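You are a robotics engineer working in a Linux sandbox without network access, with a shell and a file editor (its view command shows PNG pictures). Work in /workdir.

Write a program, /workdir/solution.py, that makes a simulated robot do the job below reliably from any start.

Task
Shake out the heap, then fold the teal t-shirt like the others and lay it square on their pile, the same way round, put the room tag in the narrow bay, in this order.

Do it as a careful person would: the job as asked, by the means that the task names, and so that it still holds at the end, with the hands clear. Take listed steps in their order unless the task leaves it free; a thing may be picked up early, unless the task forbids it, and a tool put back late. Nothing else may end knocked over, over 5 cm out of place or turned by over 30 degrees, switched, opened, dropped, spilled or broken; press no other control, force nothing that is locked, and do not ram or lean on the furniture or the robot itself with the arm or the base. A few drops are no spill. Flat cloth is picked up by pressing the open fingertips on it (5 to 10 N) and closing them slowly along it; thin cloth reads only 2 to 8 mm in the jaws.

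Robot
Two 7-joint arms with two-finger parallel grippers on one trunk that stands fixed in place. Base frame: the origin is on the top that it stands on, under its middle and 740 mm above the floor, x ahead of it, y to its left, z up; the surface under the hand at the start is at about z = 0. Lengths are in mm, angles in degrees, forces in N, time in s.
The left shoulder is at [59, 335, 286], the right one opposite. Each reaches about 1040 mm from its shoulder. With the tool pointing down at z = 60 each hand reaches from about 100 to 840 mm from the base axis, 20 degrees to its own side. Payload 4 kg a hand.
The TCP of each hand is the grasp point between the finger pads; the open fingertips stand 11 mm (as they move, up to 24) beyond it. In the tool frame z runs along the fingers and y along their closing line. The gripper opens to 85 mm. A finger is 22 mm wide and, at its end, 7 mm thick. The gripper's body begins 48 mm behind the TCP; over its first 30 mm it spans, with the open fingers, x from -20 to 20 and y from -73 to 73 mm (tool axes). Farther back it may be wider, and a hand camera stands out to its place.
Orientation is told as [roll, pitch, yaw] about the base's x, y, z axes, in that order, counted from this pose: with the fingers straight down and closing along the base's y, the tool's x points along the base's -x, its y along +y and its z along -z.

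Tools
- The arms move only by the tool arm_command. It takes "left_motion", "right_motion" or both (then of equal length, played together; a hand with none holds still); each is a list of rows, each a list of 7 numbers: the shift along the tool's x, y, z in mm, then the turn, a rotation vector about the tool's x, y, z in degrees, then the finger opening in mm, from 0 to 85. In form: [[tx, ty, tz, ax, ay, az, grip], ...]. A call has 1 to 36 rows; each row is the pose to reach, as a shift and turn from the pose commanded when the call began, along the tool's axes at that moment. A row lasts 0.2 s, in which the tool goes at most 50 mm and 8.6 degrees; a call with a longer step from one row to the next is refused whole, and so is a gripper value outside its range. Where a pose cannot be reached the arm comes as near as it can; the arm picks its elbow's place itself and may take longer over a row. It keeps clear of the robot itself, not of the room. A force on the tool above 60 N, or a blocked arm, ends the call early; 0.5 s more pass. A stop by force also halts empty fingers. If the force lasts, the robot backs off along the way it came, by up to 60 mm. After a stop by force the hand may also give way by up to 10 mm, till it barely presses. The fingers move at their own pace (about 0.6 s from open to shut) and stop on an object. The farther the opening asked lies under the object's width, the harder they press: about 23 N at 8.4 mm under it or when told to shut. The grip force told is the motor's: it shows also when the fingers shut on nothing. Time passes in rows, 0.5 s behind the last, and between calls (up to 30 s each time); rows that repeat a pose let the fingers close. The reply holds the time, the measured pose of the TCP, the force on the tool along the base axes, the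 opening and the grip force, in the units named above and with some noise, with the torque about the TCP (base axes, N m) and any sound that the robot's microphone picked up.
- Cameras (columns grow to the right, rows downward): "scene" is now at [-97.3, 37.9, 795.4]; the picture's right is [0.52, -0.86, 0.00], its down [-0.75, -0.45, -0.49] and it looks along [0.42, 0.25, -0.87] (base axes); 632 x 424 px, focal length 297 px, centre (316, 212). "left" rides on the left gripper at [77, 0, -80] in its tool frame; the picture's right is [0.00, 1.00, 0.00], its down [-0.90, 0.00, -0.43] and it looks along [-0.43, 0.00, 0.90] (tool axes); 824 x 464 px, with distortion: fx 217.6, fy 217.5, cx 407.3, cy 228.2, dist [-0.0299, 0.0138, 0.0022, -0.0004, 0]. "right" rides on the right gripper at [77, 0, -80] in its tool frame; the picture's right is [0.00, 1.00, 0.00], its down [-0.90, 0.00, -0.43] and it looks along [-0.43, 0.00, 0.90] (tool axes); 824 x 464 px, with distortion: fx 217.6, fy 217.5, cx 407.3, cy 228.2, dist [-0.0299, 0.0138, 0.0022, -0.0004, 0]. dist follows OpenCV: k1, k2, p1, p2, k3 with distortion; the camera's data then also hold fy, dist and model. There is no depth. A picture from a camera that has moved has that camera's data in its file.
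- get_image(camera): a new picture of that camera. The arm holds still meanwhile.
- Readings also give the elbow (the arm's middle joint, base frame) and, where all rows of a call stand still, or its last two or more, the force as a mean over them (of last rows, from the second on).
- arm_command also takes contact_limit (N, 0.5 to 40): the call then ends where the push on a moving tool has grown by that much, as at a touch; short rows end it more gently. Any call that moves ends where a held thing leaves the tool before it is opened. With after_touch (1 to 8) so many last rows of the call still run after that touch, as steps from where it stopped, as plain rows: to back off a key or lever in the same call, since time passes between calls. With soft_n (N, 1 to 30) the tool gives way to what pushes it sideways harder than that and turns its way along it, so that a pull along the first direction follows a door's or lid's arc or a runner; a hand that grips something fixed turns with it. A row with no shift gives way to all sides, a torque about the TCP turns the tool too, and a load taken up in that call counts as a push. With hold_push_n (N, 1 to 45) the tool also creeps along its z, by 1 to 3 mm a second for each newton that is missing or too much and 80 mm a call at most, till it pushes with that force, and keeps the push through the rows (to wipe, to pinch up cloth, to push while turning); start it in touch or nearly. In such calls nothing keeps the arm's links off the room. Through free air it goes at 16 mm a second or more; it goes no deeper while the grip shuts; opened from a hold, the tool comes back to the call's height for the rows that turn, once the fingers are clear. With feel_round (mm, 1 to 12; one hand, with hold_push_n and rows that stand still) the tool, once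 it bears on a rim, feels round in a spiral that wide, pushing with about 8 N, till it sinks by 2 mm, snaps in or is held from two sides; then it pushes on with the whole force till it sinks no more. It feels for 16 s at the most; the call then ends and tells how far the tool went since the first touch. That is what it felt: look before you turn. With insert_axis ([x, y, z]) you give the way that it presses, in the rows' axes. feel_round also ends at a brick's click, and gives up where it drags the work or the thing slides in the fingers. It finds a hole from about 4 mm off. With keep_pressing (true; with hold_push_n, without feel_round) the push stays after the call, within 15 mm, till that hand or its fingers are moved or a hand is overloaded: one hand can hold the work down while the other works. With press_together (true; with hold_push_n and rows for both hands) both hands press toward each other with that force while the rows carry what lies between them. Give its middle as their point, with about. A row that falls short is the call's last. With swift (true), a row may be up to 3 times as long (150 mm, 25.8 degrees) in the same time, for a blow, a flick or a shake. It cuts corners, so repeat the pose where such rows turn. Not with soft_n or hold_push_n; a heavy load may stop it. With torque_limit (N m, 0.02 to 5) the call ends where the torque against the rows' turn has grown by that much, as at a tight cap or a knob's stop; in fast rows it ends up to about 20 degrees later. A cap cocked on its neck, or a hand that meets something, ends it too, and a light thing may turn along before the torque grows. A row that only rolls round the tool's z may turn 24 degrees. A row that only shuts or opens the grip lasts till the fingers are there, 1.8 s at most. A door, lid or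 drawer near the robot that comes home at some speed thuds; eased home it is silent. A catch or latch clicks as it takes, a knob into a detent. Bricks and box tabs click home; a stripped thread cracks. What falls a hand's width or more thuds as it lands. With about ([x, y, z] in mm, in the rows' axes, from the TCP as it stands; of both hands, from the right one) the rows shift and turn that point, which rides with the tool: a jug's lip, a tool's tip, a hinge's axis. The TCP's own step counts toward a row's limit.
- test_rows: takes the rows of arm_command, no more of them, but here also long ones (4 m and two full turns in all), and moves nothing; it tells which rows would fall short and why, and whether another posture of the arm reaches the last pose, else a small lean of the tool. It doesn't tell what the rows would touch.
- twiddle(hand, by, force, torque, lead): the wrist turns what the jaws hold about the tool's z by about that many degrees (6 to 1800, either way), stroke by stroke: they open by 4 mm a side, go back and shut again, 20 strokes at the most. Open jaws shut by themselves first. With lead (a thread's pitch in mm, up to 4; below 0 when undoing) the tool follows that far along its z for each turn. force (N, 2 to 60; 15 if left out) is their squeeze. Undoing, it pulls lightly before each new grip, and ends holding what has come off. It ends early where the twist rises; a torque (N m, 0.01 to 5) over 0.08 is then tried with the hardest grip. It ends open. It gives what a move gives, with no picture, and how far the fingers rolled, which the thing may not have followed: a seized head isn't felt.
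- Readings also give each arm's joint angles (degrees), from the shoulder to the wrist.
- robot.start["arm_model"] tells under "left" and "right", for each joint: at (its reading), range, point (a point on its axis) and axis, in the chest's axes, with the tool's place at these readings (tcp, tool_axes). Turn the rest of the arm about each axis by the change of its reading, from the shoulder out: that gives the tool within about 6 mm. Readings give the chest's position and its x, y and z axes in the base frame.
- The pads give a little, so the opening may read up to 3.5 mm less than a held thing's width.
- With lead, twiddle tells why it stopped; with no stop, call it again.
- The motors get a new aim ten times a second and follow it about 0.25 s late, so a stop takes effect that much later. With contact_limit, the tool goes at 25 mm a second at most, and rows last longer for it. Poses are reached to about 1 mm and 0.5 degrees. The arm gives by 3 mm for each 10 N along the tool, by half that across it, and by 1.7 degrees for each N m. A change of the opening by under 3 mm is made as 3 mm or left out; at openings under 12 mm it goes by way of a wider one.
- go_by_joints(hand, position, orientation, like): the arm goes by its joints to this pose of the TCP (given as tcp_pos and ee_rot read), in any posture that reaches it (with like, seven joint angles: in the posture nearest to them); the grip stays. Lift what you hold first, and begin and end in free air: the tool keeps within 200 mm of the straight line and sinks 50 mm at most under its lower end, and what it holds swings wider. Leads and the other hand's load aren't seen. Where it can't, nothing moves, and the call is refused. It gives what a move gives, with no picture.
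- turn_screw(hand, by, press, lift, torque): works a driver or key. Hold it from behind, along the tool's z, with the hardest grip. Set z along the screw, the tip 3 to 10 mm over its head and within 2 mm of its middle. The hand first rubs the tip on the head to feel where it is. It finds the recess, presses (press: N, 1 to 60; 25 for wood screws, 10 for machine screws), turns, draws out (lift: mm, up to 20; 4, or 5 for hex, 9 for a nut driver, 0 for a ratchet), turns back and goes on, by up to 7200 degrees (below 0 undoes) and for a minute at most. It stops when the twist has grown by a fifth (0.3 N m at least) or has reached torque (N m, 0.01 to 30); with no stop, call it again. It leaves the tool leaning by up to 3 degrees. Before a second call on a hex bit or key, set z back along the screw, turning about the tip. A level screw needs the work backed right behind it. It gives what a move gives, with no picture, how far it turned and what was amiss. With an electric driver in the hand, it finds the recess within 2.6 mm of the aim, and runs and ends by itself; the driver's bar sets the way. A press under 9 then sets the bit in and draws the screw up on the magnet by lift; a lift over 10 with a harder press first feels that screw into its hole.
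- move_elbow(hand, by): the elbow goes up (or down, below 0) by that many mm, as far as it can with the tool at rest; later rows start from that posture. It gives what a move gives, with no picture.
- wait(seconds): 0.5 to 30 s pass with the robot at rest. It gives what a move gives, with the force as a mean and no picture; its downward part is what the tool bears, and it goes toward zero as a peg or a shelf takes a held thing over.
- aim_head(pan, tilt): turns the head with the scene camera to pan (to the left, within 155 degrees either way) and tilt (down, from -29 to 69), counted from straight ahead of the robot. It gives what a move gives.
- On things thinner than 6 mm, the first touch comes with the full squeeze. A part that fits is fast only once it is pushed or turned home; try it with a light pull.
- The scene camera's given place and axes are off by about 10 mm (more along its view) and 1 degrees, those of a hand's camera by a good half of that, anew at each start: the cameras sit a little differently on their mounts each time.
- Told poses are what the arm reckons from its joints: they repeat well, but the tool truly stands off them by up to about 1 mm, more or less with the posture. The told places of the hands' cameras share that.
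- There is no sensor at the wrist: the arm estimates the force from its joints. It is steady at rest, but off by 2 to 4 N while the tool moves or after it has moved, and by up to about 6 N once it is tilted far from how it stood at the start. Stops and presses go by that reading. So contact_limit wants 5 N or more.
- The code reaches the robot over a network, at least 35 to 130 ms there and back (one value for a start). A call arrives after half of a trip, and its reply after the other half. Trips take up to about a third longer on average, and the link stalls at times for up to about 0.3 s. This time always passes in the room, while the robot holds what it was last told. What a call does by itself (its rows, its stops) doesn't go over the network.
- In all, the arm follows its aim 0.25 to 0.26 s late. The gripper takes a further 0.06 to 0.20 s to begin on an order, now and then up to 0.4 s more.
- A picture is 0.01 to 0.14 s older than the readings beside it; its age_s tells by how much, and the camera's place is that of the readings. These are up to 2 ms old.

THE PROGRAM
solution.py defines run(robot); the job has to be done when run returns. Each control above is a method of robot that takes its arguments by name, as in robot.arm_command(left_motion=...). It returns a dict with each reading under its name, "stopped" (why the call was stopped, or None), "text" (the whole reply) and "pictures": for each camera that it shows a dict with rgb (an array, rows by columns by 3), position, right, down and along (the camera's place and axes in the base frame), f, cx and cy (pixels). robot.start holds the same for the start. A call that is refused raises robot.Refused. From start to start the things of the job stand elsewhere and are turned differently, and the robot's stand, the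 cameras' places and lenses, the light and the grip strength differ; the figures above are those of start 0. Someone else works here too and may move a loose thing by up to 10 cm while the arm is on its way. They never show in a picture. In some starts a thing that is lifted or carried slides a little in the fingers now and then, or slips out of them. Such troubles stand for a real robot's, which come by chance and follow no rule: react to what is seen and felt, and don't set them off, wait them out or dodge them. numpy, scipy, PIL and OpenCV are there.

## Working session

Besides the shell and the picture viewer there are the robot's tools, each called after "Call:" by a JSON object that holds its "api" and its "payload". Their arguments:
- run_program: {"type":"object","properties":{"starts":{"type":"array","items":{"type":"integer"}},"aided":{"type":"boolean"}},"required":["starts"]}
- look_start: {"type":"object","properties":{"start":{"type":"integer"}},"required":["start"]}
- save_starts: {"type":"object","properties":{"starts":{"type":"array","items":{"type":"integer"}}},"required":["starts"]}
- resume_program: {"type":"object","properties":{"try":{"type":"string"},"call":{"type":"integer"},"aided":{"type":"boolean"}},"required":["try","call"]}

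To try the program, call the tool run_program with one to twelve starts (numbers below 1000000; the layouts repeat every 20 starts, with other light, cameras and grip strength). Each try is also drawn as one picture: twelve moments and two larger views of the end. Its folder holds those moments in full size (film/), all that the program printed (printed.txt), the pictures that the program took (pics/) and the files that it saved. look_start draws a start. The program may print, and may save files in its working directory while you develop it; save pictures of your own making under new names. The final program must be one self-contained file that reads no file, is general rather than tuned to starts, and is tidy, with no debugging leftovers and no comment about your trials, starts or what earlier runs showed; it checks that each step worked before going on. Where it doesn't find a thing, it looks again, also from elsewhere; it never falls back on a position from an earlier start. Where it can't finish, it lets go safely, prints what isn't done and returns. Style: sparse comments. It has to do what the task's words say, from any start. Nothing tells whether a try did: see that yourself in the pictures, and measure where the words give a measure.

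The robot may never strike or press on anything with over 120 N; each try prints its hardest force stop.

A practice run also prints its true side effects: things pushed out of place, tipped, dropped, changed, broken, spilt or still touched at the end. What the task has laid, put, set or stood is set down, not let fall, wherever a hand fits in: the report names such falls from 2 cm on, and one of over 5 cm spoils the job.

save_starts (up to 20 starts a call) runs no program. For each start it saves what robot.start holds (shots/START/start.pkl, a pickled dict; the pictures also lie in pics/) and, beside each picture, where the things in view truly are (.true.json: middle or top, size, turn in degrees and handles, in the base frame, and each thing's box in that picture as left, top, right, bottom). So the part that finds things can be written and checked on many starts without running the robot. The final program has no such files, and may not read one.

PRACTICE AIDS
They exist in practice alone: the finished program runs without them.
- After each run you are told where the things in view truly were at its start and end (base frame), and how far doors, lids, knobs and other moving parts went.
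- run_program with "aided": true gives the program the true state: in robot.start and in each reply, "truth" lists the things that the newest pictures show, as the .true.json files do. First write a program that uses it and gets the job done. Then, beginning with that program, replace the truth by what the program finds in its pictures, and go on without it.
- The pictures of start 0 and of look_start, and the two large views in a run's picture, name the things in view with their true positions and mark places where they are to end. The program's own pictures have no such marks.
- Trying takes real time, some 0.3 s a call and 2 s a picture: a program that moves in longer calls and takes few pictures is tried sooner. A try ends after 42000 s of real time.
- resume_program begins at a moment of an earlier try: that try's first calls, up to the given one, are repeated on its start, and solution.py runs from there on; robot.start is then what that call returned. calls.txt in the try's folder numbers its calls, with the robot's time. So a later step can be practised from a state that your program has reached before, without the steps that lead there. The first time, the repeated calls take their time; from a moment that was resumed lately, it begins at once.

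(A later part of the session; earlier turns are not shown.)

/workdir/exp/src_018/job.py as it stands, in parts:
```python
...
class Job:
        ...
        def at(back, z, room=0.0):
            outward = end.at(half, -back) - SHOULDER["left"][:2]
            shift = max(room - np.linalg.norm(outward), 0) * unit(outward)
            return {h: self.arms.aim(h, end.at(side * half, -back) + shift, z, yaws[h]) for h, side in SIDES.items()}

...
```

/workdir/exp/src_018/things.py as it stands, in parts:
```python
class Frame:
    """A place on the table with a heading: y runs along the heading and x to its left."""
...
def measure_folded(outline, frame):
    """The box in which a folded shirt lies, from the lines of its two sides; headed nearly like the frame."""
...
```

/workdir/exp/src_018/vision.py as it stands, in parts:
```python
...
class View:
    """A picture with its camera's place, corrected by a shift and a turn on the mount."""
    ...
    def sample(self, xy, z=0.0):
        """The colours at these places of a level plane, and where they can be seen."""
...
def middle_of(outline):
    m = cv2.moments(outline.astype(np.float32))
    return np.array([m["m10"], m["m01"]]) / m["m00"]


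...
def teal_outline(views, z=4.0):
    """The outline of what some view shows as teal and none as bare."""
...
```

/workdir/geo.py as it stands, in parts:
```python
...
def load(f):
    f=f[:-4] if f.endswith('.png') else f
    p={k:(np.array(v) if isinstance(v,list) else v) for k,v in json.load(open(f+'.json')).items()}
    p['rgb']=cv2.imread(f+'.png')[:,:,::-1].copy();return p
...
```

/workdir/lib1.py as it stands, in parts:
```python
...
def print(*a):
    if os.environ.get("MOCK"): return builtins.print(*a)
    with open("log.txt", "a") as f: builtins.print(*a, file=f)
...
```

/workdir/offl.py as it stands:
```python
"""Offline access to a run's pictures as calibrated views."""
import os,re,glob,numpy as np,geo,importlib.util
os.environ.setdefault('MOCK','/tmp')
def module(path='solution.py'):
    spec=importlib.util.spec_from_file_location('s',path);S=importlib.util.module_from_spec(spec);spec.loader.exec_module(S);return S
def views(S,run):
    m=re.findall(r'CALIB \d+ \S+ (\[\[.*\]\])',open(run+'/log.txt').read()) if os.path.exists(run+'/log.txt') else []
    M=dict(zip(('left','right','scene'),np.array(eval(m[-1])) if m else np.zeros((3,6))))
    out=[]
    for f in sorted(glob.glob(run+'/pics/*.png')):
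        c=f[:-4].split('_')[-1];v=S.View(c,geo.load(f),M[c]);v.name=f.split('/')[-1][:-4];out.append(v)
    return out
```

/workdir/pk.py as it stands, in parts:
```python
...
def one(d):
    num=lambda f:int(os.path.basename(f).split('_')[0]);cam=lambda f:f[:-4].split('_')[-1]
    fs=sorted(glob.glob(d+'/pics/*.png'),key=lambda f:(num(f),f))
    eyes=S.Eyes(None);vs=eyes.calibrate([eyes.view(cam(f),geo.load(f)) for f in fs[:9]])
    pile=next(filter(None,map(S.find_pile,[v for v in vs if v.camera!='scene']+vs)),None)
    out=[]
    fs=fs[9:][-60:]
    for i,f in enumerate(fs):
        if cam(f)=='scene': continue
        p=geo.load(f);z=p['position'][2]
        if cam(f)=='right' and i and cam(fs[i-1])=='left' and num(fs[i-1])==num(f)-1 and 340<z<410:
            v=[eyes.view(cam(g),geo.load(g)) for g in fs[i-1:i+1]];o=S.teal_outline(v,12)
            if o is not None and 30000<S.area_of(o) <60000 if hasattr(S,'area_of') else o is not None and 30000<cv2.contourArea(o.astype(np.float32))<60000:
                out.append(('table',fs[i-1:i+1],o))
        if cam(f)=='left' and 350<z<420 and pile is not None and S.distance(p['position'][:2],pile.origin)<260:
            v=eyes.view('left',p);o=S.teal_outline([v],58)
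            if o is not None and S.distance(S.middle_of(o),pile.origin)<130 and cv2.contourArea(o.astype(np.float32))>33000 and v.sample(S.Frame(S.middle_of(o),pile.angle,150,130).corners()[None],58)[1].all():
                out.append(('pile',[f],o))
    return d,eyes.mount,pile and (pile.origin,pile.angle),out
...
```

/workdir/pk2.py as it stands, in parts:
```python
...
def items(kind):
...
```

Call:
{"api": "run_program", "payload": {"starts": [4,6,160,161,162,163,164,165,166,167,168,169]}}

```text
start 4: the program ran to its end; ended at 894 s after 404 calls; force stops 0; side effects: none; picture: runs/018_start4/film.png
truly, at the start (base frame, mm): teal t-shirt middle [545.0, 629.0, 32.0], its own corners (two of the hem, then the upper outer ends) [[492.0, 570.0, 1.0], [538.0, 627.0, 1.0], [650.0, 593.0, 1.0], [452.0, 645.0, 1.0]], the middle of its top edge [621.0, 671.0, 5.0], 21% lying open; room tag middle [224.0, -286.0, 9.0], turned 52.0 degrees; narrow bay top [766.0, 209.0, 6.0], turned 44.0 degrees; red tape gun middle [373.0, 720.0, 29.0], turned 45.0 degrees; folded yellow t-shirt middle [661.0, 321.0, 37.0], turned 45.0 degrees; folded red t-shirt middle [656.0, 325.0, 16.0], turned 43.0 degrees
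truly, at the end (base frame, mm): teal t-shirt middle [670.0, 312.0, 64.0], its own corners (two of the hem, then the upper outer ends) [[602.0, 331.0, 56.0], [661.0, 346.0, 77.0], [680.0, 407.0, 51.0], [633.0, 289.0, 73.0]], the middle of its top edge [588.0, 381.0, 56.0], 28% lying open; room tag middle [748.0, 191.0, 15.0], turned 44.0 degrees; narrow bay top [766.0, 209.0, 6.0], turned 44.0 degrees; folded yellow t-shirt middle [662.0, 320.0, 37.0], turned 44.0 degrees; folded red t-shirt middle [656.0, 325.0, 16.0], turned 43.0 degrees; washing tray middle [678.0, 300.0, 9.0], turned 44.0 degrees

start 6: the program ran to its end; ended at 412 s after 201 calls; force stops 0; side effects: none; picture: runs/018_start6/film.png
truly, at the start (base frame, mm): teal t-shirt middle [536.0, 598.0, 32.0], its own corners (two of the hem, then the upper outer ends) [[500.0, 527.0, 1.0], [529.0, 594.0, 1.0], [646.0, 590.0, 1.0], [442.0, 589.0, 1.0]], the middle of its top edge [598.0, 659.0, 5.0], 21% lying open; room tag middle [228.0, -285.0, 9.0], turned 51.0 degrees; narrow bay top [757.0, 221.0, 6.0], turned 40.0 degrees; red tape gun middle [373.0, 720.0, 29.0], turned 45.0 degrees; folded yellow t-shirt middle [659.0, 339.0, 37.0], turned 41.0 degrees; folded red t-shirt middle [656.0, 346.0, 16.0], turned 40.0 degrees
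truly, at the end (base frame, mm): teal t-shirt middle [661.0, 326.0, 62.0], its own corners (two of the hem, then the upper outer ends) [[603.0, 384.0, 62.0], [629.0, 399.0, 55.0], [666.0, 404.0, 57.0], [650.0, 304.0, 56.0]], the middle of its top edge [584.0, 401.0, 49.0], 26% lying open; room tag middle [739.0, 203.0, 15.0], turned 40.0 degrees; narrow bay top [757.0, 221.0, 6.0], turned 40.0 degrees; folded yellow t-shirt middle [659.0, 339.0, 37.0], turned 41.0 degrees; folded red t-shirt middle [656.0, 346.0, 16.0], turned 40.0 degrees; washing tray middle [675.0, 317.0, 9.0], turned 40.0 degrees

start 160: the program ran to its end; ended at 247 s after 129 calls; force stops 0; side effects: none; picture: runs/018_start160/film.png
truly, at the start (base frame, mm): teal t-shirt middle [423.0, 682.0, 32.0], its own corners (two of the hem, then the upper outer ends) [[364.0, 628.0, 1.0], [415.0, 680.0, 1.0], [523.0, 636.0, 1.0], [331.0, 707.0, 1.0]], the middle of its top edge [502.0, 717.0, 5.0], 20% lying open; room tag middle [129.0, -157.0, 9.0], turned 73.0 degrees; narrow bay top [671.0, 315.0, 6.0], turned 40.0 degrees; folded yellow t-shirt middle [574.0, 433.0, 37.0], turned 41.0 degrees; folded red t-shirt middle [570.0, 440.0, 16.0], turned 40.0 degrees; washing tray middle [589.0, 411.0, 9.0], turned 40.0 degrees
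truly, at the end (base frame, mm): teal t-shirt middle [584.0, 433.0, 62.0], its own corners (two of the hem, then the upper outer ends) [[548.0, 477.0, 57.0], [562.0, 501.0, 56.0], [596.0, 512.0, 56.0], [572.0, 434.0, 62.0]], the middle of its top edge [517.0, 514.0, 49.0], 27% lying open; room tag middle [656.0, 301.0, 15.0], turned 41.0 degrees; narrow bay top [674.0, 319.0, 6.0], turned 41.0 degrees; folded yellow t-shirt middle [575.0, 435.0, 37.0], turned 42.0 degrees; folded red t-shirt middle [571.0, 441.0, 16.0], turned 40.0 degrees; washing tray middle [590.0, 414.0, 9.0], turned 41.0 degrees

start 161: the program ran to its end; ended at 226 s after 109 calls; force stops 0; side effects: none; picture: runs/018_start161/film.png
truly, at the start (base frame, mm): teal t-shirt middle [498.0, 695.0, 32.0], its own corners (two of the hem, then the upper outer ends) [[448.0, 633.0, 1.0], [491.0, 693.0, 1.0], [604.0, 665.0, 1.0], [404.0, 706.0, 1.0]], the middle of its top edge [571.0, 742.0, 5.0], 21% lying open; room tag middle [144.0, -195.0, 9.0], turned 26.0 degrees; narrow bay top [697.0, 266.0, 6.0], turned 44.0 degrees; red tape gun middle [303.0, 791.0, 29.0], turned 45.0 degrees; folded yellow t-shirt middle [592.0, 378.0, 37.0], turned 45.0 degrees; folded red t-shirt middle [587.0, 383.0, 16.0], turned 43.0 degrees; washing tray middle [609.0, 357.0, 9.0], turned 44.0 degrees
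truly, at the end (base frame, mm): teal t-shirt middle [602.0, 378.0, 62.0], its own corners (two of the hem, then the upper outer ends) [[553.0, 419.0, 67.0], [582.0, 469.0, 64.0], [587.0, 442.0, 59.0], [569.0, 365.0, 57.0]], the middle of its top edge [523.0, 433.0, 50.0], 26% lying open; room tag middle [686.0, 252.0, 15.0], turned 44.0 degrees; narrow bay top [699.0, 269.0, 6.0], turned 44.0 degrees; folded yellow t-shirt middle [594.0, 380.0, 37.0], turned 45.0 degrees; folded red t-shirt middle [588.0, 385.0, 16.0], turned 44.0 degrees; washing tray middle [611.0, 360.0, 9.0], turned 44.0 degrees

start 162: the program ran to its end; ended at 246 s after 135 calls; force stops 0; side effects: none; picture: runs/018_start162/film.png
truly, at the start (base frame, mm): teal t-shirt middle [476.0, 677.0, 32.0], its own corners (two of the hem, then the upper outer ends) [[437.0, 607.0, 1.0], [469.0, 673.0, 1.0], [586.0, 665.0, 1.0], [381.0, 672.0, 1.0]], the middle of its top edge [540.0, 735.0, 5.0], 20% lying open; room tag middle [150.0, -216.0, 9.0], turned 20.0 degrees; narrow bay top [700.0, 290.0, 6.0], turned 52.0 degrees; folded yellow t-shirt middle [581.0, 386.0, 37.0], turned 52.0 degrees; folded red t-shirt middle [569.0, 387.0, 16.0], turned 51.0 degrees; washing tray middle [601.0, 368.0, 9.0], turned 52.0 degrees
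truly, at the end (base frame, mm): teal t-shirt middle [589.0, 377.0, 60.0], its own corners (two of the hem, then the upper outer ends) [[513.0, 408.0, 60.0], [543.0, 443.0, 58.0], [601.0, 450.0, 59.0], [554.0, 420.0, 57.0]], the middle of its top edge [496.0, 432.0, 49.0], 29% lying open; room tag middle [685.0, 271.0, 15.0], turned 53.0 degrees; narrow bay top [700.0, 290.0, 6.0], turned 52.0 degrees; folded yellow t-shirt middle [581.0, 386.0, 37.0], turned 52.0 degrees; folded red t-shirt middle [569.0, 387.0, 16.0], turned 51.0 degrees; washing tray middle [601.0, 368.0, 9.0], turned 52.0 degrees

start 163: the program ran to its end; ended at 230 s after 118 calls; force stops 0; side effects: none; picture: runs/018_start163/film.png
truly, at the start (base frame, mm): teal t-shirt middle [510.0, 636.0, 32.0], its own corners (two of the hem, then the upper outer ends) [[448.0, 587.0, 1.0], [503.0, 635.0, 1.0], [607.0, 582.0, 1.0], [422.0, 668.0, 1.0]], the middle of its top edge [592.0, 665.0, 5.0], 21% lying open; room tag middle [167.0, -228.0, 9.0], turned 25.0 degrees; narrow bay top [720.0, 234.0, 6.0], turned 41.0 degrees; folded yellow t-shirt middle [621.0, 351.0, 37.0], turned 42.0 degrees; folded red t-shirt middle [617.0, 357.0, 16.0], turned 41.0 degrees; washing tray middle [636.0, 329.0, 9.0], turned 41.0 degrees
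truly, at the end (base frame, mm): teal t-shirt middle [628.0, 342.0, 62.0], its own corners (two of the hem, then the upper outer ends) [[571.0, 375.0, 53.0], [606.0, 421.0, 57.0], [655.0, 401.0, 59.0], [594.0, 348.0, 61.0]], the middle of its top edge [560.0, 429.0, 49.0], 27% lying open; room tag middle [701.0, 216.0, 15.0], turned 41.0 degrees; narrow bay top [720.0, 234.0, 6.0], turned 41.0 degrees; folded yellow t-shirt middle [621.0, 351.0, 37.0], turned 42.0 degrees; folded red t-shirt middle [617.0, 357.0, 16.0], turned 41.0 degrees; washing tray middle [636.0, 329.0, 9.0], turned 41.0 degrees

start 164: the program ran to its end; ended at 1278 s after 574 calls; force stops 0; side effects: none; picture: runs/018_start164/film.png
truly, at the start (base frame, mm): teal t-shirt middle [545.0, 629.0, 32.0], its own corners (two of the hem, then the upper outer ends) [[492.0, 570.0, 1.0], [538.0, 627.0, 1.0], [649.0, 593.0, 1.0], [452.0, 645.0, 1.0]], the middle of its top edge [621.0, 672.0, 5.0], 21% lying open; room tag middle [224.0, -286.0, 9.0], turned 52.0 degrees; narrow bay top [766.0, 209.0, 6.0], turned 44.0 degrees; red tape gun middle [373.0, 720.0, 29.0], turned 45.0 degrees; folded yellow t-shirt middle [661.0, 321.0, 37.0], turned 45.0 degrees; folded red t-shirt middle [656.0, 326.0, 16.0], turned 43.0 degrees
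truly, at the end (base frame, mm): teal t-shirt middle [669.0, 310.0, 62.0], its own corners (two of the hem, then the upper outer ends) [[623.0, 345.0, 65.0], [656.0, 370.0, 64.0], [677.0, 393.0, 61.0], [642.0, 301.0, 57.0]], the middle of its top edge [581.0, 386.0, 49.0], 30% lying open; room tag middle [750.0, 192.0, 15.0], turned 44.0 degrees; narrow bay top [766.0, 209.0, 6.0], turned 44.0 degrees; folded yellow t-shirt middle [662.0, 321.0, 37.0], turned 44.0 degrees; folded red t-shirt middle [656.0, 326.0, 16.0], turned 43.0 degrees; washing tray middle [678.0, 300.0, 9.0], turned 44.0 degrees

start 165: the program ran to its end; ended at 487 s after 229 calls; force stops 0; side effects: none; picture: runs/018_start165/film.png
truly, at the start (base frame, mm): teal t-shirt middle [465.0, 664.0, 32.0], its own corners (two of the hem, then the upper outer ends) [[415.0, 602.0, 1.0], [458.0, 661.0, 1.0], [572.0, 634.0, 1.0], [371.0, 675.0, 1.0]], the middle of its top edge [539.0, 711.0, 5.0], 21% lying open; room tag middle [131.0, -194.0, 9.0], turned 46.0 degrees; narrow bay top [703.0, 272.0, 6.0], turned 42.0 degrees; folded yellow t-shirt middle [603.0, 387.0, 37.0], turned 42.0 degrees; folded red t-shirt middle [599.0, 393.0, 16.0], turned 41.0 degrees; washing tray middle [619.0, 366.0, 9.0], turned 42.0 degrees
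truly, at the end (base frame, mm): teal t-shirt middle [613.0, 383.0, 62.0], its own corners (two of the hem, then the upper outer ends) [[537.0, 417.0, 63.0], [575.0, 464.0, 57.0], [639.0, 427.0, 56.0], [579.0, 310.0, 56.0]], the middle of its top edge [541.0, 457.0, 50.0], 26% lying open; room tag middle [691.0, 261.0, 15.0], turned 43.0 degrees; narrow bay top [707.0, 277.0, 6.0], turned 43.0 degrees; folded yellow t-shirt middle [605.0, 390.0, 37.0], turned 43.0 degrees; folded red t-shirt middle [600.0, 395.0, 16.0], turned 42.0 degrees; washing tray middle [621.0, 369.0, 9.0], turned 43.0 degrees

start 166: the program ran to its end; ended at 221 s after 107 calls; force stops 0; side effects: none; picture: runs/018_start166/film.png
truly, at the start (base frame, mm): teal t-shirt middle [536.0, 598.0, 32.0], its own corners (two of the hem, then the upper outer ends) [[500.0, 527.0, 1.0], [529.0, 594.0, 1.0], [646.0, 590.0, 1.0], [442.0, 589.0, 1.0]], the middle of its top edge [598.0, 659.0, 5.0], 21% lying open; room tag middle [228.0, -285.0, 9.0], turned 51.0 degrees; narrow bay top [757.0, 221.0, 6.0], turned 40.0 degrees; red tape gun middle [373.0, 720.0, 29.0], turned 45.0 degrees; folded yellow t-shirt middle [659.0, 339.0, 37.0], turned 41.0 degrees
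truly, at the end (base frame, mm): teal t-shirt middle [668.0, 333.0, 62.0], its own corners (two of the hem, then the upper outer ends) [[594.0, 378.0, 56.0], [634.0, 405.0, 67.0], [742.0, 347.0, 57.0], [625.0, 334.0, 57.0]], the middle of its top edge [598.0, 412.0, 49.0], 27% lying open; room tag middle [739.0, 206.0, 15.0], turned 41.0 degrees; narrow bay top [757.0, 221.0, 6.0], turned 40.0 degrees; folded yellow t-shirt middle [660.0, 339.0, 37.0], turned 41.0 degrees; folded red t-shirt middle [656.0, 346.0, 16.0], turned 40.0 degrees; washing tray middle [675.0, 317.0, 9.0], turned 40.0 degrees

start 167: the program ran to its end; ended at 234 s after 119 calls; force stops 0; side effects: none; picture: runs/018_start167/film.png
truly, at the start (base frame, mm): teal t-shirt middle [532.0, 611.0, 32.0], its own corners (two of the hem, then the upper outer ends) [[479.0, 552.0, 1.0], [525.0, 608.0, 1.0], [637.0, 575.0, 1.0], [439.0, 627.0, 1.0]], the middle of its top edge [608.0, 653.0, 5.0], 21% lying open; room tag middle [221.0, -273.0, 9.0], turned 40.0 degrees; narrow bay top [749.0, 190.0, 6.0], turned 37.0 degrees; red tape gun middle [373.0, 720.0, 29.0], turned 45.0 degrees; date stamp middle [85.0, 792.0, 58.0], turned -45.0 degrees
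truly, at the end (base frame, mm): teal t-shirt middle [665.0, 308.0, 61.0], its own corners (two of the hem, then the upper outer ends) [[603.0, 363.0, 62.0], [639.0, 392.0, 54.0], [679.0, 356.0, 57.0], [645.0, 320.0, 63.0]], the middle of its top edge [599.0, 386.0, 49.0], 27% lying open; room tag middle [731.0, 173.0, 15.0], turned 37.0 degrees; narrow bay top [749.0, 190.0, 6.0], turned 37.0 degrees; folded yellow t-shirt middle [660.0, 315.0, 37.0], turned 37.0 degrees; folded red t-shirt middle [659.0, 324.0, 16.0], turned 36.0 degrees; washing tray middle [674.0, 292.0, 9.0], turned 37.0 degrees

start 168: the program ran to its end; ended at 246 s after 130 calls; force stops 0; side effects: none; picture: runs/018_start168/film.png
truly, at the start (base frame, mm): teal t-shirt middle [559.0, 626.0, 32.0], its own corners (two of the hem, then the upper outer ends) [[509.0, 564.0, 1.0], [551.0, 623.0, 1.0], [665.0, 596.0, 1.0], [465.0, 637.0, 1.0]], the middle of its top edge [632.0, 673.0, 5.0], 21% lying open; room tag middle [203.0, -259.0, 9.0], turned 34.0 degrees; narrow bay top [778.0, 225.0, 6.0], turned 53.0 degrees; red tape gun middle [373.0, 720.0, 29.0], turned 45.0 degrees
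truly, at the end (base frame, mm): teal t-shirt middle [666.0, 312.0, 62.0], its own corners (two of the hem, then the upper outer ends) [[571.0, 331.0, 55.0], [629.0, 383.0, 72.0], [696.0, 360.0, 57.0], [638.0, 351.0, 53.0]], the middle of its top edge [589.0, 378.0, 50.0], 27% lying open; room tag middle [766.0, 206.0, 15.0], turned 54.0 degrees; narrow bay top [778.0, 225.0, 6.0], turned 53.0 degrees; folded yellow t-shirt middle [657.0, 318.0, 37.0], turned 54.0 degrees; folded red t-shirt middle [645.0, 319.0, 16.0], turned 53.0 degrees; washing tray middle [677.0, 301.0, 9.0], turned 53.0 degrees

start 169: the program ran to its end; ended at 242 s after 117 calls; force stops 0; side effects: none; picture: runs/018_start169/film.png
truly, at the start (base frame, mm): teal t-shirt middle [462.0, 691.0, 32.0], its own corners (two of the hem, then the upper outer ends) [[406.0, 634.0, 1.0], [454.0, 689.0, 1.0], [565.0, 652.0, 1.0], [369.0, 711.0, 1.0]], the middle of its top edge [539.0, 731.0, 5.0], 20% lying open; room tag middle [128.0, -192.0, 9.0], turned 37.0 degrees; narrow bay top [722.0, 295.0, 6.0], turned 51.0 degrees; folded yellow t-shirt middle [605.0, 394.0, 37.0], turned 51.0 degrees; folded red t-shirt middle [594.0, 395.0, 16.0], turned 50.0 degrees; washing tray middle [624.0, 375.0, 9.0], turned 51.0 degrees
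truly, at the end (base frame, mm): teal t-shirt middle [613.0, 384.0, 62.0], its own corners (two of the hem, then the upper outer ends) [[547.0, 416.0, 53.0], [575.0, 456.0, 62.0], [684.0, 429.0, 70.0], [570.0, 382.0, 65.0]], the middle of its top edge [514.0, 448.0, 50.0], 29% lying open; room tag middle [708.0, 274.0, 15.0], turned 51.0 degrees; narrow bay top [722.0, 295.0, 6.0], turned 51.0 degrees; folded yellow t-shirt middle [605.0, 394.0, 37.0], turned 51.0 degrees; folded red t-shirt middle [594.0, 395.0, 16.0], turned 50.0 degrees; washing tray middle [624.0, 375.0, 9.0], turned 51.0 degrees
```

```bash
cd /workdir && python ev.py 018 4:662,320,44 6:659,339,41 160:575,435,42 161:594,380,45 162:581,386,52 163:621,351,42 164:662,321,44 165:605,390,43 166:660,339,41 167:660,315,37 168:657,318,54 169:605,394,51; python - <<'E'
import numpy as np
D={4:((662,320,44),(588,381)),6:((659,339,41),(584,401)),160:((575,435,42),(517,514)),161:((594,380,45),(523,433)),162:((581,386,52),(496,432)),163:((621,351,42),(560,429)),164:((662,321,44),(581,386)),165:((605,390,43),(541,457)),166:((660,339,41),(598,412)),167:((660,315,37),(599,386)),168:((657,318,54),(589,378)),169:((605,394,51),(514,448))}
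for k,((x,y,a),n) in D.items():
    d=np.array(n)-(x,y);u=np.array([np.cos(np.radians(a)),np.sin(np.radians(a))]);print(k,round(d@u),round(d@[-u[1],u[0]]),end=' | ')
E
for n in 4 6 160 161 162 163 164 165 166 167 168 169; do echo "== $n $(cat runs/018_start$n/printed.txt | tr '\n' ' ' | cut -c1-100)"; grep -E "SETBACK|STRIP|PACKAGE|FINAL|TAG IN" runs/018_start$n/log.txt | cut -c1-130; done
```

```text
CALIB 623 0.46 [[1.57, -0.94, -0.83, -0.2, 0.07, -0.05], [0.76, -3.25, 5.87, 0.33, 0.35, -0.56], [4.92, 2.23, 31.68, 0.34, 1.1, 0.76]]
4 438_left.png size 232 x 196 edges [ 8 -2  1  1] turn 3.1 sticks out 3
CALIB 672 0.54 [[-6.02, -0.39, 0.9, 0.17, 0.25, -0.28], [4.33, -2.32, -3.76, -0.47, -0.15, 0.17], [-5.92, 7.32, -4.89, -1.01, 0.22, 0.12]]
6 221_left.png size 227 x 185 edges [  9 -14   1  -3] turn 2.3 sticks out 2
CALIB 376 0.48 [[-2.23, 5.57, -11.27, 0.82, -0.33, 0.29], [2.3, 3.99, -4.32, -0.29, -0.04, 0.02], [5.35, -1.43, -8.28, 0.38, 0.81, -0.3]]
160 115_left.png size 228 x 202 edges [-5 18  1 -2] turn -3.5 sticks out 7
CALIB 462 0.56 [[-1.09, 3.59, 6.01, 0.37, -0.02, 0.13], [-2.74, 2.22, 5.1, 0.37, -0.62, 0.65], [-13.28, -5.15, -5.88, -0.02, -0.39, -0.03]]
161 116_left.png size 232 x 204 edges [ 1 13  0  3] turn 0.1 sticks out 10
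CALIB 576 0.44 [[2.39, -3.27, 0.45, -0.29, -0.14, -0.08], [3.83, 0.69, -3.41, 0.05, -0.25, -0.43], [2.84, -7.43, -3.51, 0.13, -0.69, 0.08]]
162 114_left.png size 228 x 204 edges [15 -1 -4  3] turn 2.4 sticks out 3
CALIB 627 0.4 [[1.39, 0.15, -4.95, 0.23, -0.12, -0.16], [2.84, 1.52, 3.46, 0.45, -0.28, -0.05], [-0.34, -4.22, 7.2, -0.82, -0.07, -0.49]]
163 126_left.png size 228 x 189 edges [ 0  0 -1  0] turn -0.2 sticks out 4
CALIB 247 0.61 [[3.36, -2.67, -11.02, 0.12, -0.31, 0.22], [4.54, -4.26, 14.48, -0.35, 0.24, -0.39], [2.16, -7.82, 3.74, 0.56, 0.3, 0.14]]
164 615_left.png size 237 x 205 edges [14  2  3  5] turn 2.8 sticks out 2
CALIB 593 0.73 [[1.09, 1.62, -2.9, 0.77, 0.61, -0.6], [0.68, 1.24, -10.32, 0.53, 0.39, -0.05], [-1.68, -11.73, -2.21, 0.61, 0.82, 0.66]]
165 250_left.png size 218 x 195 edges [-2  9 -8 -3] turn 0.0 sticks out 4
CALIB 619 0.32 [[2.09, 5.23, -0.77, 0.26, 0.35, 0.14], [2.41, -1.24, -3.51, -0.31, 0.19, -0.43], [-24.43, -3.89, -23.63, -0.03, 0.99, -0.12]]
166 114_left.png size 221 x 202 edges [ 2 11 -6 -2] turn -0.8 sticks out 8
CALIB 560 0.35 [[-4.47, 0.99, -6.59, 0.14, -0.09, 0.11], [4.01, 3.33, -6.3, 0.31, 0.4, 0.19], [-0.88, -5.11, 21.95, -0.2, -0.44, 0.12]]
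167 128_left.png size 228 x 200 edges [12 -1 -1  0] turn 4.5 sticks out 3
CALIB 616 0.29 [[2.73, -4.22, 10.17, -0.39, -0.11, 0.07], [-0.44, -0.54, -9.64, 0.46, -0.32, 0.22], [0.93, -1.14, 6.43, -0.12, -0.38, 0.63]]
168 125_left.png size 217 x 195 edges [  3   4 -12   1] turn 0.2 sticks out 4
CALIB 561 0.65 [[-1.05, 2.4, -9.43, 0.4, 0.35, 0.69], [0.77, 2.75, 7.7, 0.32, -0.02, -0.11], [9.75, 4.22, 3.78, -0.76, -0.16, -0.84]]
169 124_left.png size 228 x 209 edges [ 9 11 -2  1] turn -0.5 sticks out 8
4 -11 95 | 6 -16 96 | 160 10 98 | 161 -13 88 | 162 -16 95 | 163 7 99 | 164 -13 103 | 165 -1 93 | 166 1 96 | 167 -6 93 | 168 9 90 | 169 -15 105 | == 4 
[7668] STRIP [396.  35.] 44.9 431 175
[7858] PACKAGE [298. -63.] 43.9 226 175 x -91.0 90.0 full 0.92 slant -0.9 creased 33.75
[8307] PACKAGE [661. 315.] 317.7 228 194 x -103.0 103.0 full 0.96 slant 1.5 creased 0.0
[8307] FINAL beyond (left right collar fold) [13.  1. -1.  2.] box [ 3. -2.] 2.3
[8307] SETBACK the shirt does not lie square on the pile
[12736] STRIP [406.  32.] 45.4 430 179
[13014] PACKAGE [307. -70.] 45.6 229 175 x -92.0 91.0 full 0.90 slant -3.3 creased 0.0
[13527] PACKAGE [659. 316.] 317.2 230 190 x -98.0 98.0 full 0.93 slant 2.0 creased 0.0
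[13527] FINAL beyond (left right collar fold) [ 7. -0.  3.  1.] box [ 3. -0.] 1.8
[13608] TAG IN BAY (array([25., -1.]), 1)
== 6 
[3214] SETBACK spoilt
[6237] STRIP [398.  28.] 47.6 433 172
[6487] PACKAGE [309. -72.] 50.1 223 174 x -90.0 97.0 full 0.93 slant -1.7 creased 0.0
[6981] PACKAGE [651. 332.] 313.4 226 181 x -93.0 92.0 full 0.93 slant 3.4 creased 0.0
[6981] FINAL beyond (left right collar fold) [  8. -14.   1.  -2.] box [10. -0.] 1.4
[7063] TAG IN BAY (array([24., -3.]), 0)
== 160 
[2779] STRIP [319. 178.] 43.5 434 157
[3170] PACKAGE [218.  73.] 43.2 227 162 x -85.0 84.0 full 0.92 slant 2.5 creased 0.0
[4043] PACKAGE [578. 439.] 308.5 235 188 x -99.0 101.0 full 0.92 slant -6.1 creased 0.0
[4043] FINAL beyond (left right collar fold) [-5. 18.  3. -1.] box [-6.  1.] -4.2
[4095] SETBACK a finger came down on something
[4275] TAG IN BAY (array([27., -2.]), -1)
== 161 
[2941] STRIP [351. 137.] 45.3 433 167
[3394] PACKAGE [256.  40.] 44.4 227 171 x -88.0 93.0 full 0.90 slant -6.3 creased 72.0
[4216] PACKAGE [598. 382.] 315.2 233 188 x -101.0 104.0 full 0.90 slant -6.8 creased 0.0
[4216] FINAL beyond (left right collar fold) [ 2. 14.  3.  3.] box [-4. -0.] -0.3
[4311] TAG IN BAY (array([22., -5.]), 1)
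== 162 
[2607] STRIP [330. 113.] 45.7 432 177
[2990] PACKAGE [236.  14.] 44.9 226 174 x -94.0 92.0 full 0.91 slant -1.3 creased 27.0
[3848] PACKAGE [580. 380.] 324.5 225 198 x -102.0 101.0 full 0.94 slant -0.6 creased 0.0
[3848] FINAL beyond (left right collar fold) [12.  0. -3.  1.] box [ 4. -2.] 0.8
[3904] SETBACK the load slipped out of the fingers
[3970] SETBACK the load slipped out of the fingers
[4055] TAG IN BAY (array([24., -0.]), 1)
== 163 
[3033] STRIP [374.  80.] 46.5 426 172
[3410] PACKAGE [279. -26.] 44.7 226 168 x -88.0 88.0 full 0.92 slant 0.6 creased 0.0
[4203] PACKAGE [620. 350.] 311.9 230 183 x -95.0 95.0 full 0.94 slant -4.4 creased 0.0
[4203] FINAL beyond (left right collar fold) [-0.  1.  1. -0.] box [1. 1.] -1.0
[4292] TAG IN BAY (array([26., -1.]), 0)
== 164 
[3221] STRIP [395.  30.] 46.7 434 180
[3613] PACKAGE [306. -71.] 46.1 220 183 x -94.0 94.0 full 0.92 slant -0.7 creased 0.0
[4409] PACKAGE [668. 322.] 313.8 225 210 x -108.0 109.0 full 0.91 slant -6.5 creased 0.0
[4409] SETBACK the folded shirt is not square
[8464] STRIP [391.  38.] 45.1 436 170
[8647] PACKAGE [291. -50.] 46.5 226 192 x -100.0 108.0 full 0.87 slant -10.8 creased 105.75
[9084] PACKAGE [659. 314.] 315.1 233 190 x -103.0 111.0 full 0.88 slant -15.4 creased 0.0
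[9084] SETBACK the folded shirt is not square
[15039] STRIP [402.  33.] 47.7 443 175
[15209] PACKAGE [314. -75.] 46.4 237 186 x -113.0 108.0 full 0.91 slant -5.4 creased 0.0
[15209] SETBACK the folded shirt is not square
[17891] STRIP [401.  36.] 45.0 427 176
[18097] PACKAGE [298. -75.] 48.2 236 179 x -92.0 93.0 full 0.90 slant 1.0 creased 0.0
[18570] PACKAGE [660. 317.] 317.1 232 201 x -103.0 103.0 full 0.94 slant -0.1 creased 0.0
[18570] FINAL beyond (left right collar fold) [11.  3.  4.  3.] box [ 4. -0.] 1.4
[18653] TAG IN BAY (array([23., -1.]), 1)
== 165 
[2668] STRIP [354. 133.] 44.0 431 166
[3083] PACKAGE [261.  38.] 49.6 233 167 x -93.0 90.0 full 0.86 slant 16.0 creased 0.0
[3083] SETBACK the folded shirt is not square
[7466] STRIP [370. 129.] 48.3 430 165
[7712] PACKAGE [292.  30.] 47.0 221 173 x -91.0 89.0 full 0.92 slant 3.6 creased 0.0
[8162] PACKAGE [610. 392.] 313.2 219 189 x -98.0 98.0 full 0.93 slant 0.4 creased 0.0
[8162] FINAL beyond (left right collar fold) [-4.  9. -7. -2.] box [-5. -2.] -1.0
[8236] TAG IN BAY (array([24., -1.]), 0)
== 166 
[2939] STRIP [402.  40.] 44.8 434 163
[3366] PACKAGE [307. -51.] 43.9 219 170 x -88.0 90.0 full 0.94 slant -0.6 creased 69.75
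[4289] PACKAGE [663. 339.] 310.2 224 188 x -101.0 102.0 full 0.93 slant -5.3 creased 0.0
[4289] FINAL beyond (left right collar fold) [ 3. 12. -3. -3.] box [-2. -0.] -1.6
[4398] TAG IN BAY (array([24., -0.]), 0)
== 167 
[3120] STRIP [395.  36.] 44.8 437 164
[3573] PACKAGE [300. -59.] 46.2 221 167 x -85.0 85.0 full 0.91 slant -2.2 creased 0.0
[4319] PACKAGE [661. 310.] 311.7 229 190 x -98.0 96.0 full 0.91 slant 7.0 creased 0.0
[4319] FINAL beyond (left right collar fold) [11. -0.  2. -1.] box [ 2. -2.] 3.9
[4404] TAG IN BAY (array([25., -3.]), 0)
== 168 
[2718] STRIP [392.  44.] 42.3 443 168
[2937] STRIP [395.  44.] 42.5 441 169
[3393] PACKAGE [294. -50.] 43.4 227 173 x -88.0 89.0 full 0.91 slant 1.2 creased 0.0
[4204] PACKAGE [662. 315.] 324.3 218 188 x -98.0 99.0 full 0.94 slant -0.5 creased 0.0
[4204] FINAL beyond (left right collar fold) [ 2.  4. -9.  0.] box [-0. -4.] -0.7
[4251] SETBACK the load slipped out of the fingers
[4344] TAG IN BAY (array([23., -2.]), 0)
== 169 
[3316] STRIP [357. 128.] 47.3 435 167
[3729] PACKAGE [260.  31.] 48.4 227 183 x -95.0 99.0 full 0.91 slant -2.7 creased 436.5
[4449] PACKAGE [605. 392.] 321.0 229 197 x -102.0 107.0 full 0.92 slant -1.5 creased 49.5
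[4449] FINAL beyond (left right collar fold) [ 7. 11.  0. -0.] box [1. 1.] -1.5
[4541] TAG IN BAY (array([25., -3.]), 0)
```

View /workdir/view/a.png

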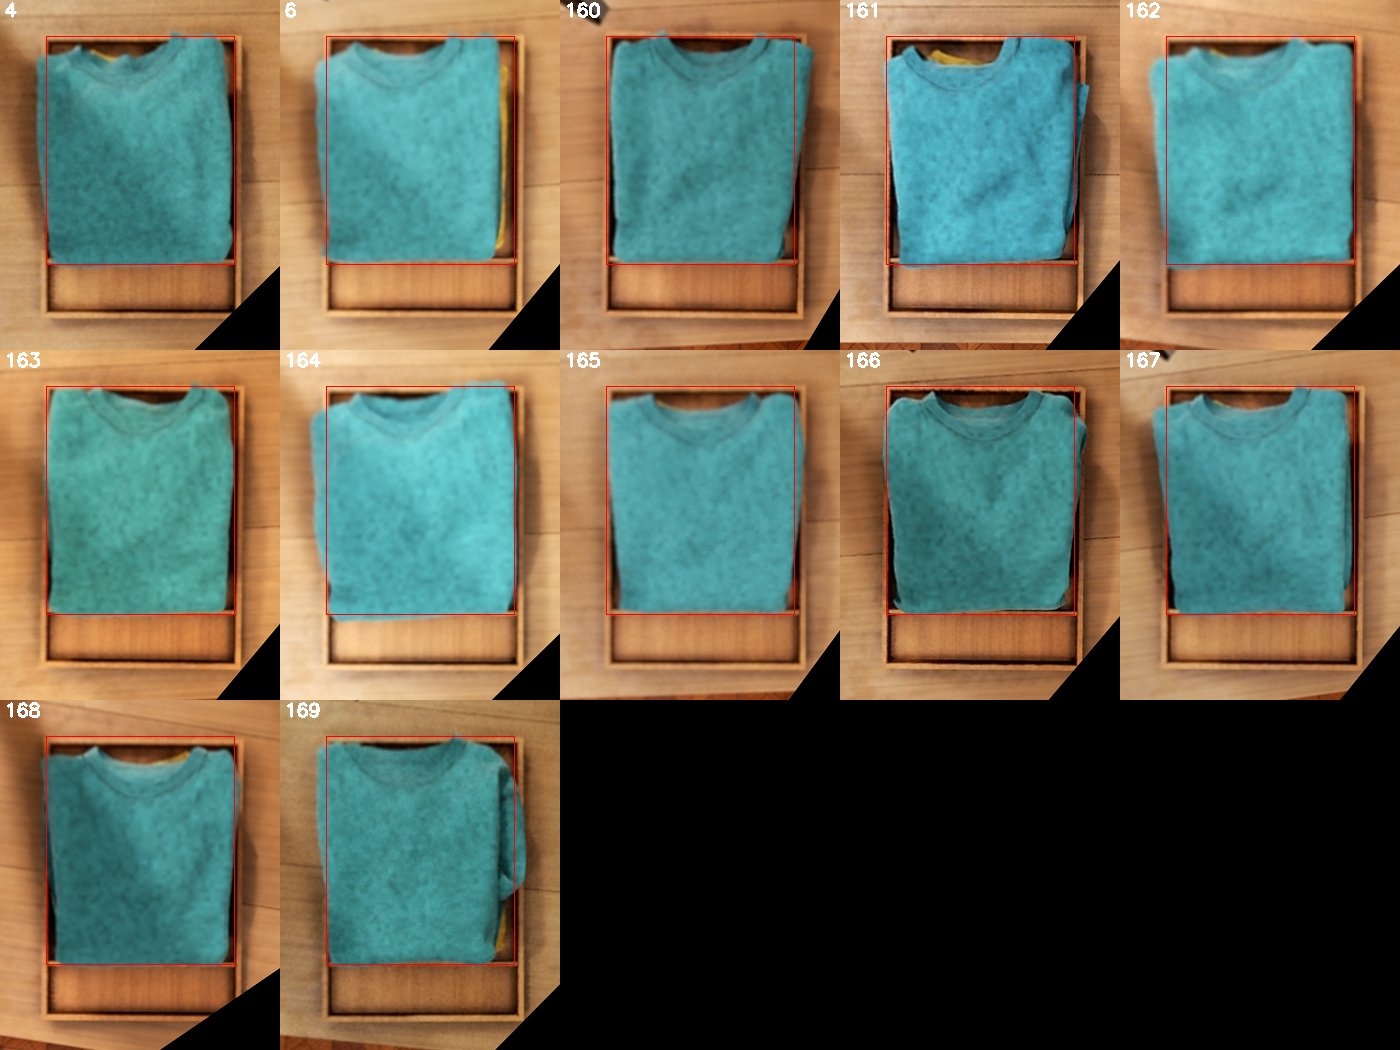

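```bash
cd /workdir && sed -i 's/fs=fs\[9:\]\[-60:\]/fs=fs[9:]/' pk.py && timeout 560 python pk.py runs/018_start* | cut -c1-250
```

```text
runs/018_start160 [('table', '096_left.png'), ('pile', '115_left.png')]
runs/018_start161 [('table', '096_left.png'), ('pile', '116_left.png')]
runs/018_start162 [('table', '094_left.png'), ('pile', '114_left.png')]
runs/018_start163 [('table', '104_left.png'), ('pile', '126_left.png')]
runs/018_start164 [('table', '107_left.png'), ('pile', '128_left.png'), ('table', '282_left.png'), ('pile', '302_left.png'), ('table', '492_left.png'), ('table', '596_left.png'), ('pile', '615_left.png')]
runs/018_start165 [('table', '091_left.png'), ('table', '232_left.png'), ('pile', '250_left.png')]
runs/018_start166 [('table', '093_left.png'), ('pile', '114_left.png')]
runs/018_start167 [('table', '109_left.png'), ('pile', '128_left.png')]
runs/018_start168 [('table', '103_left.png'), ('pile', '125_left.png')]
runs/018_start169 [('table', '104_left.png'), ('pile', '124_left.png')]
runs/018_start4 [('table', '252_left.png'), ('pile', '271_left.png'), ('table', '419_left.png'), ('pile', '438_left.png')]
runs/018_start6 [('table', '201_left.png'), ('pile', '221_left.png')]
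```

```bash
cd /workdir && cat > strips.py <<'E'
"""strips.py run:table_pic ... : the last surveys before a package, and the stack after it"""
import sys,glob,os,re,numpy as np,cv2
import offl,geo,pk2
S=pk2.S
num=lambda f:int(os.path.basename(f).split('_')[0]);cam=lambda f:f[:-4].split('_')[-1]
ims=[]
for a in sys.argv[1:]:
    r,n=a.split(':');n=int(n);d='runs/'+r.replace('_','_start')
    _,mount,pile,out=pk2.D[d]
    fs=sorted(glob.glob(d+'/pics/*.png'),key=lambda f:(num(f),f))
    pairs=[(fs[i-1],f) for i,f in enumerate(fs) if cam(f)=='right' and cam(fs[i-1])=='left' and num(fs[i-1])==num(f)-1 and 9<num(f)<=n+1][-4:]
    V=lambda p:[S.View(cam(f),geo.load(f),mount[cam(f)]) for f in p]
    o=S.teal_outline(V(pairs[-2]),7);st=S.measure_folded(o,S.Frame(S.middle_of(o),45))
    row=[];g=np.meshgrid(np.arange(230,-230,-1.5),np.arange(250,-250,-1.5))
    for k,p in enumerate(pairs):
        v,w=V(p);i1,s1=v.sample(st.at(*g),7);i2,s2=w.sample(st.at(*g),7)
        im=np.where((s2&((g[0]<-100)|(k==3))|~s1)[...,None],i2,i1)
        im=np.ascontiguousarray(np.clip(im[:,:,::-1]*1.15,0,255).astype(np.uint8));cv2.putText(im,r+':%d'%num(p[0]),(4,12),0,0.45,(255,255,255),1)
        row.append(im)
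    fin=[o for o in out if o[0]=='pile' and 0<num(o[1][0])-n<40]
    row.append(np.ascontiguousarray(V(fin[0][1])[0].sample(S.Frame(pile[0],pile[1]+180).at(g[0]*.7,g[1]*.7),58)[0][:,:,::-1]) if fin else row[0]*0)
    ims.append(np.hstack(row))
cv2.imwrite('view/a.png',np.vstack(ims))
E
python strips.py 018_169:104 018_161:96 018_165:91 018_164:107; cp view/a.png view/b.png; python strips.py 018_164:282 018_164:492 018_164:596 018_160:96; grep -E "OPEN|SIDE" runs/018_start169/log.txt runs/018_start161/log.txt | cut -c1-150
```

```text
runs/018_start169/log.txt:[1795] OPEN sides [ 158. -158.] angle 44.5 40 y -426.0 20.0 hem -413.0 x -223.0 192.0 area 134099
runs/018_start169/log.txt:[2690] OPEN sides [ 155. -156.] angle 46.9 47 y -415.0 14.0 hem -413.0 x -213.0 183.0 area 135879
runs/018_start169/log.txt:[2690] SIDE -1 [149, 194, 205, 212, 157, 155, 157, 162, 162, 155]
runs/018_start169/log.txt:[2975] SIDE -1 [83, 84, 83, 83, 84, 84, 83, 80, 79, 75]
runs/018_start169/log.txt:[2975] SIDE 1 [147, 182, 183, 177, 154, 155, 156, 155, 152, 85]
runs/018_start169/log.txt:[3316] SIDE 1 [87, 93, 87, 76, 77, 79, 79, 80, 79, 76]
runs/018_start161/log.txt:[2382] OPEN sides [ 156. -156.] angle 44.3 44 y -425.0 4.0 hem -422.0 x -199.0 198.0 area 134770
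runs/018_start161/log.txt:[2382] SIDE -1 [155, 181, 192, 198, 155, 156, 156, 156, 155, 154]
runs/018_start161/log.txt:[2671] SIDE -1 [75, 73, 72, 76, 79, 80, 81, 83, 82, 71]
runs/018_start161/log.txt:[2671] SIDE 1 [147, 179, 191, 198, 153, 156, 157, 159, 160, 52]
runs/018_start161/log.txt:[2941] SIDE 1 [77, 83, 83, 85, 86, 85, 85, 85, 85, 75]
```

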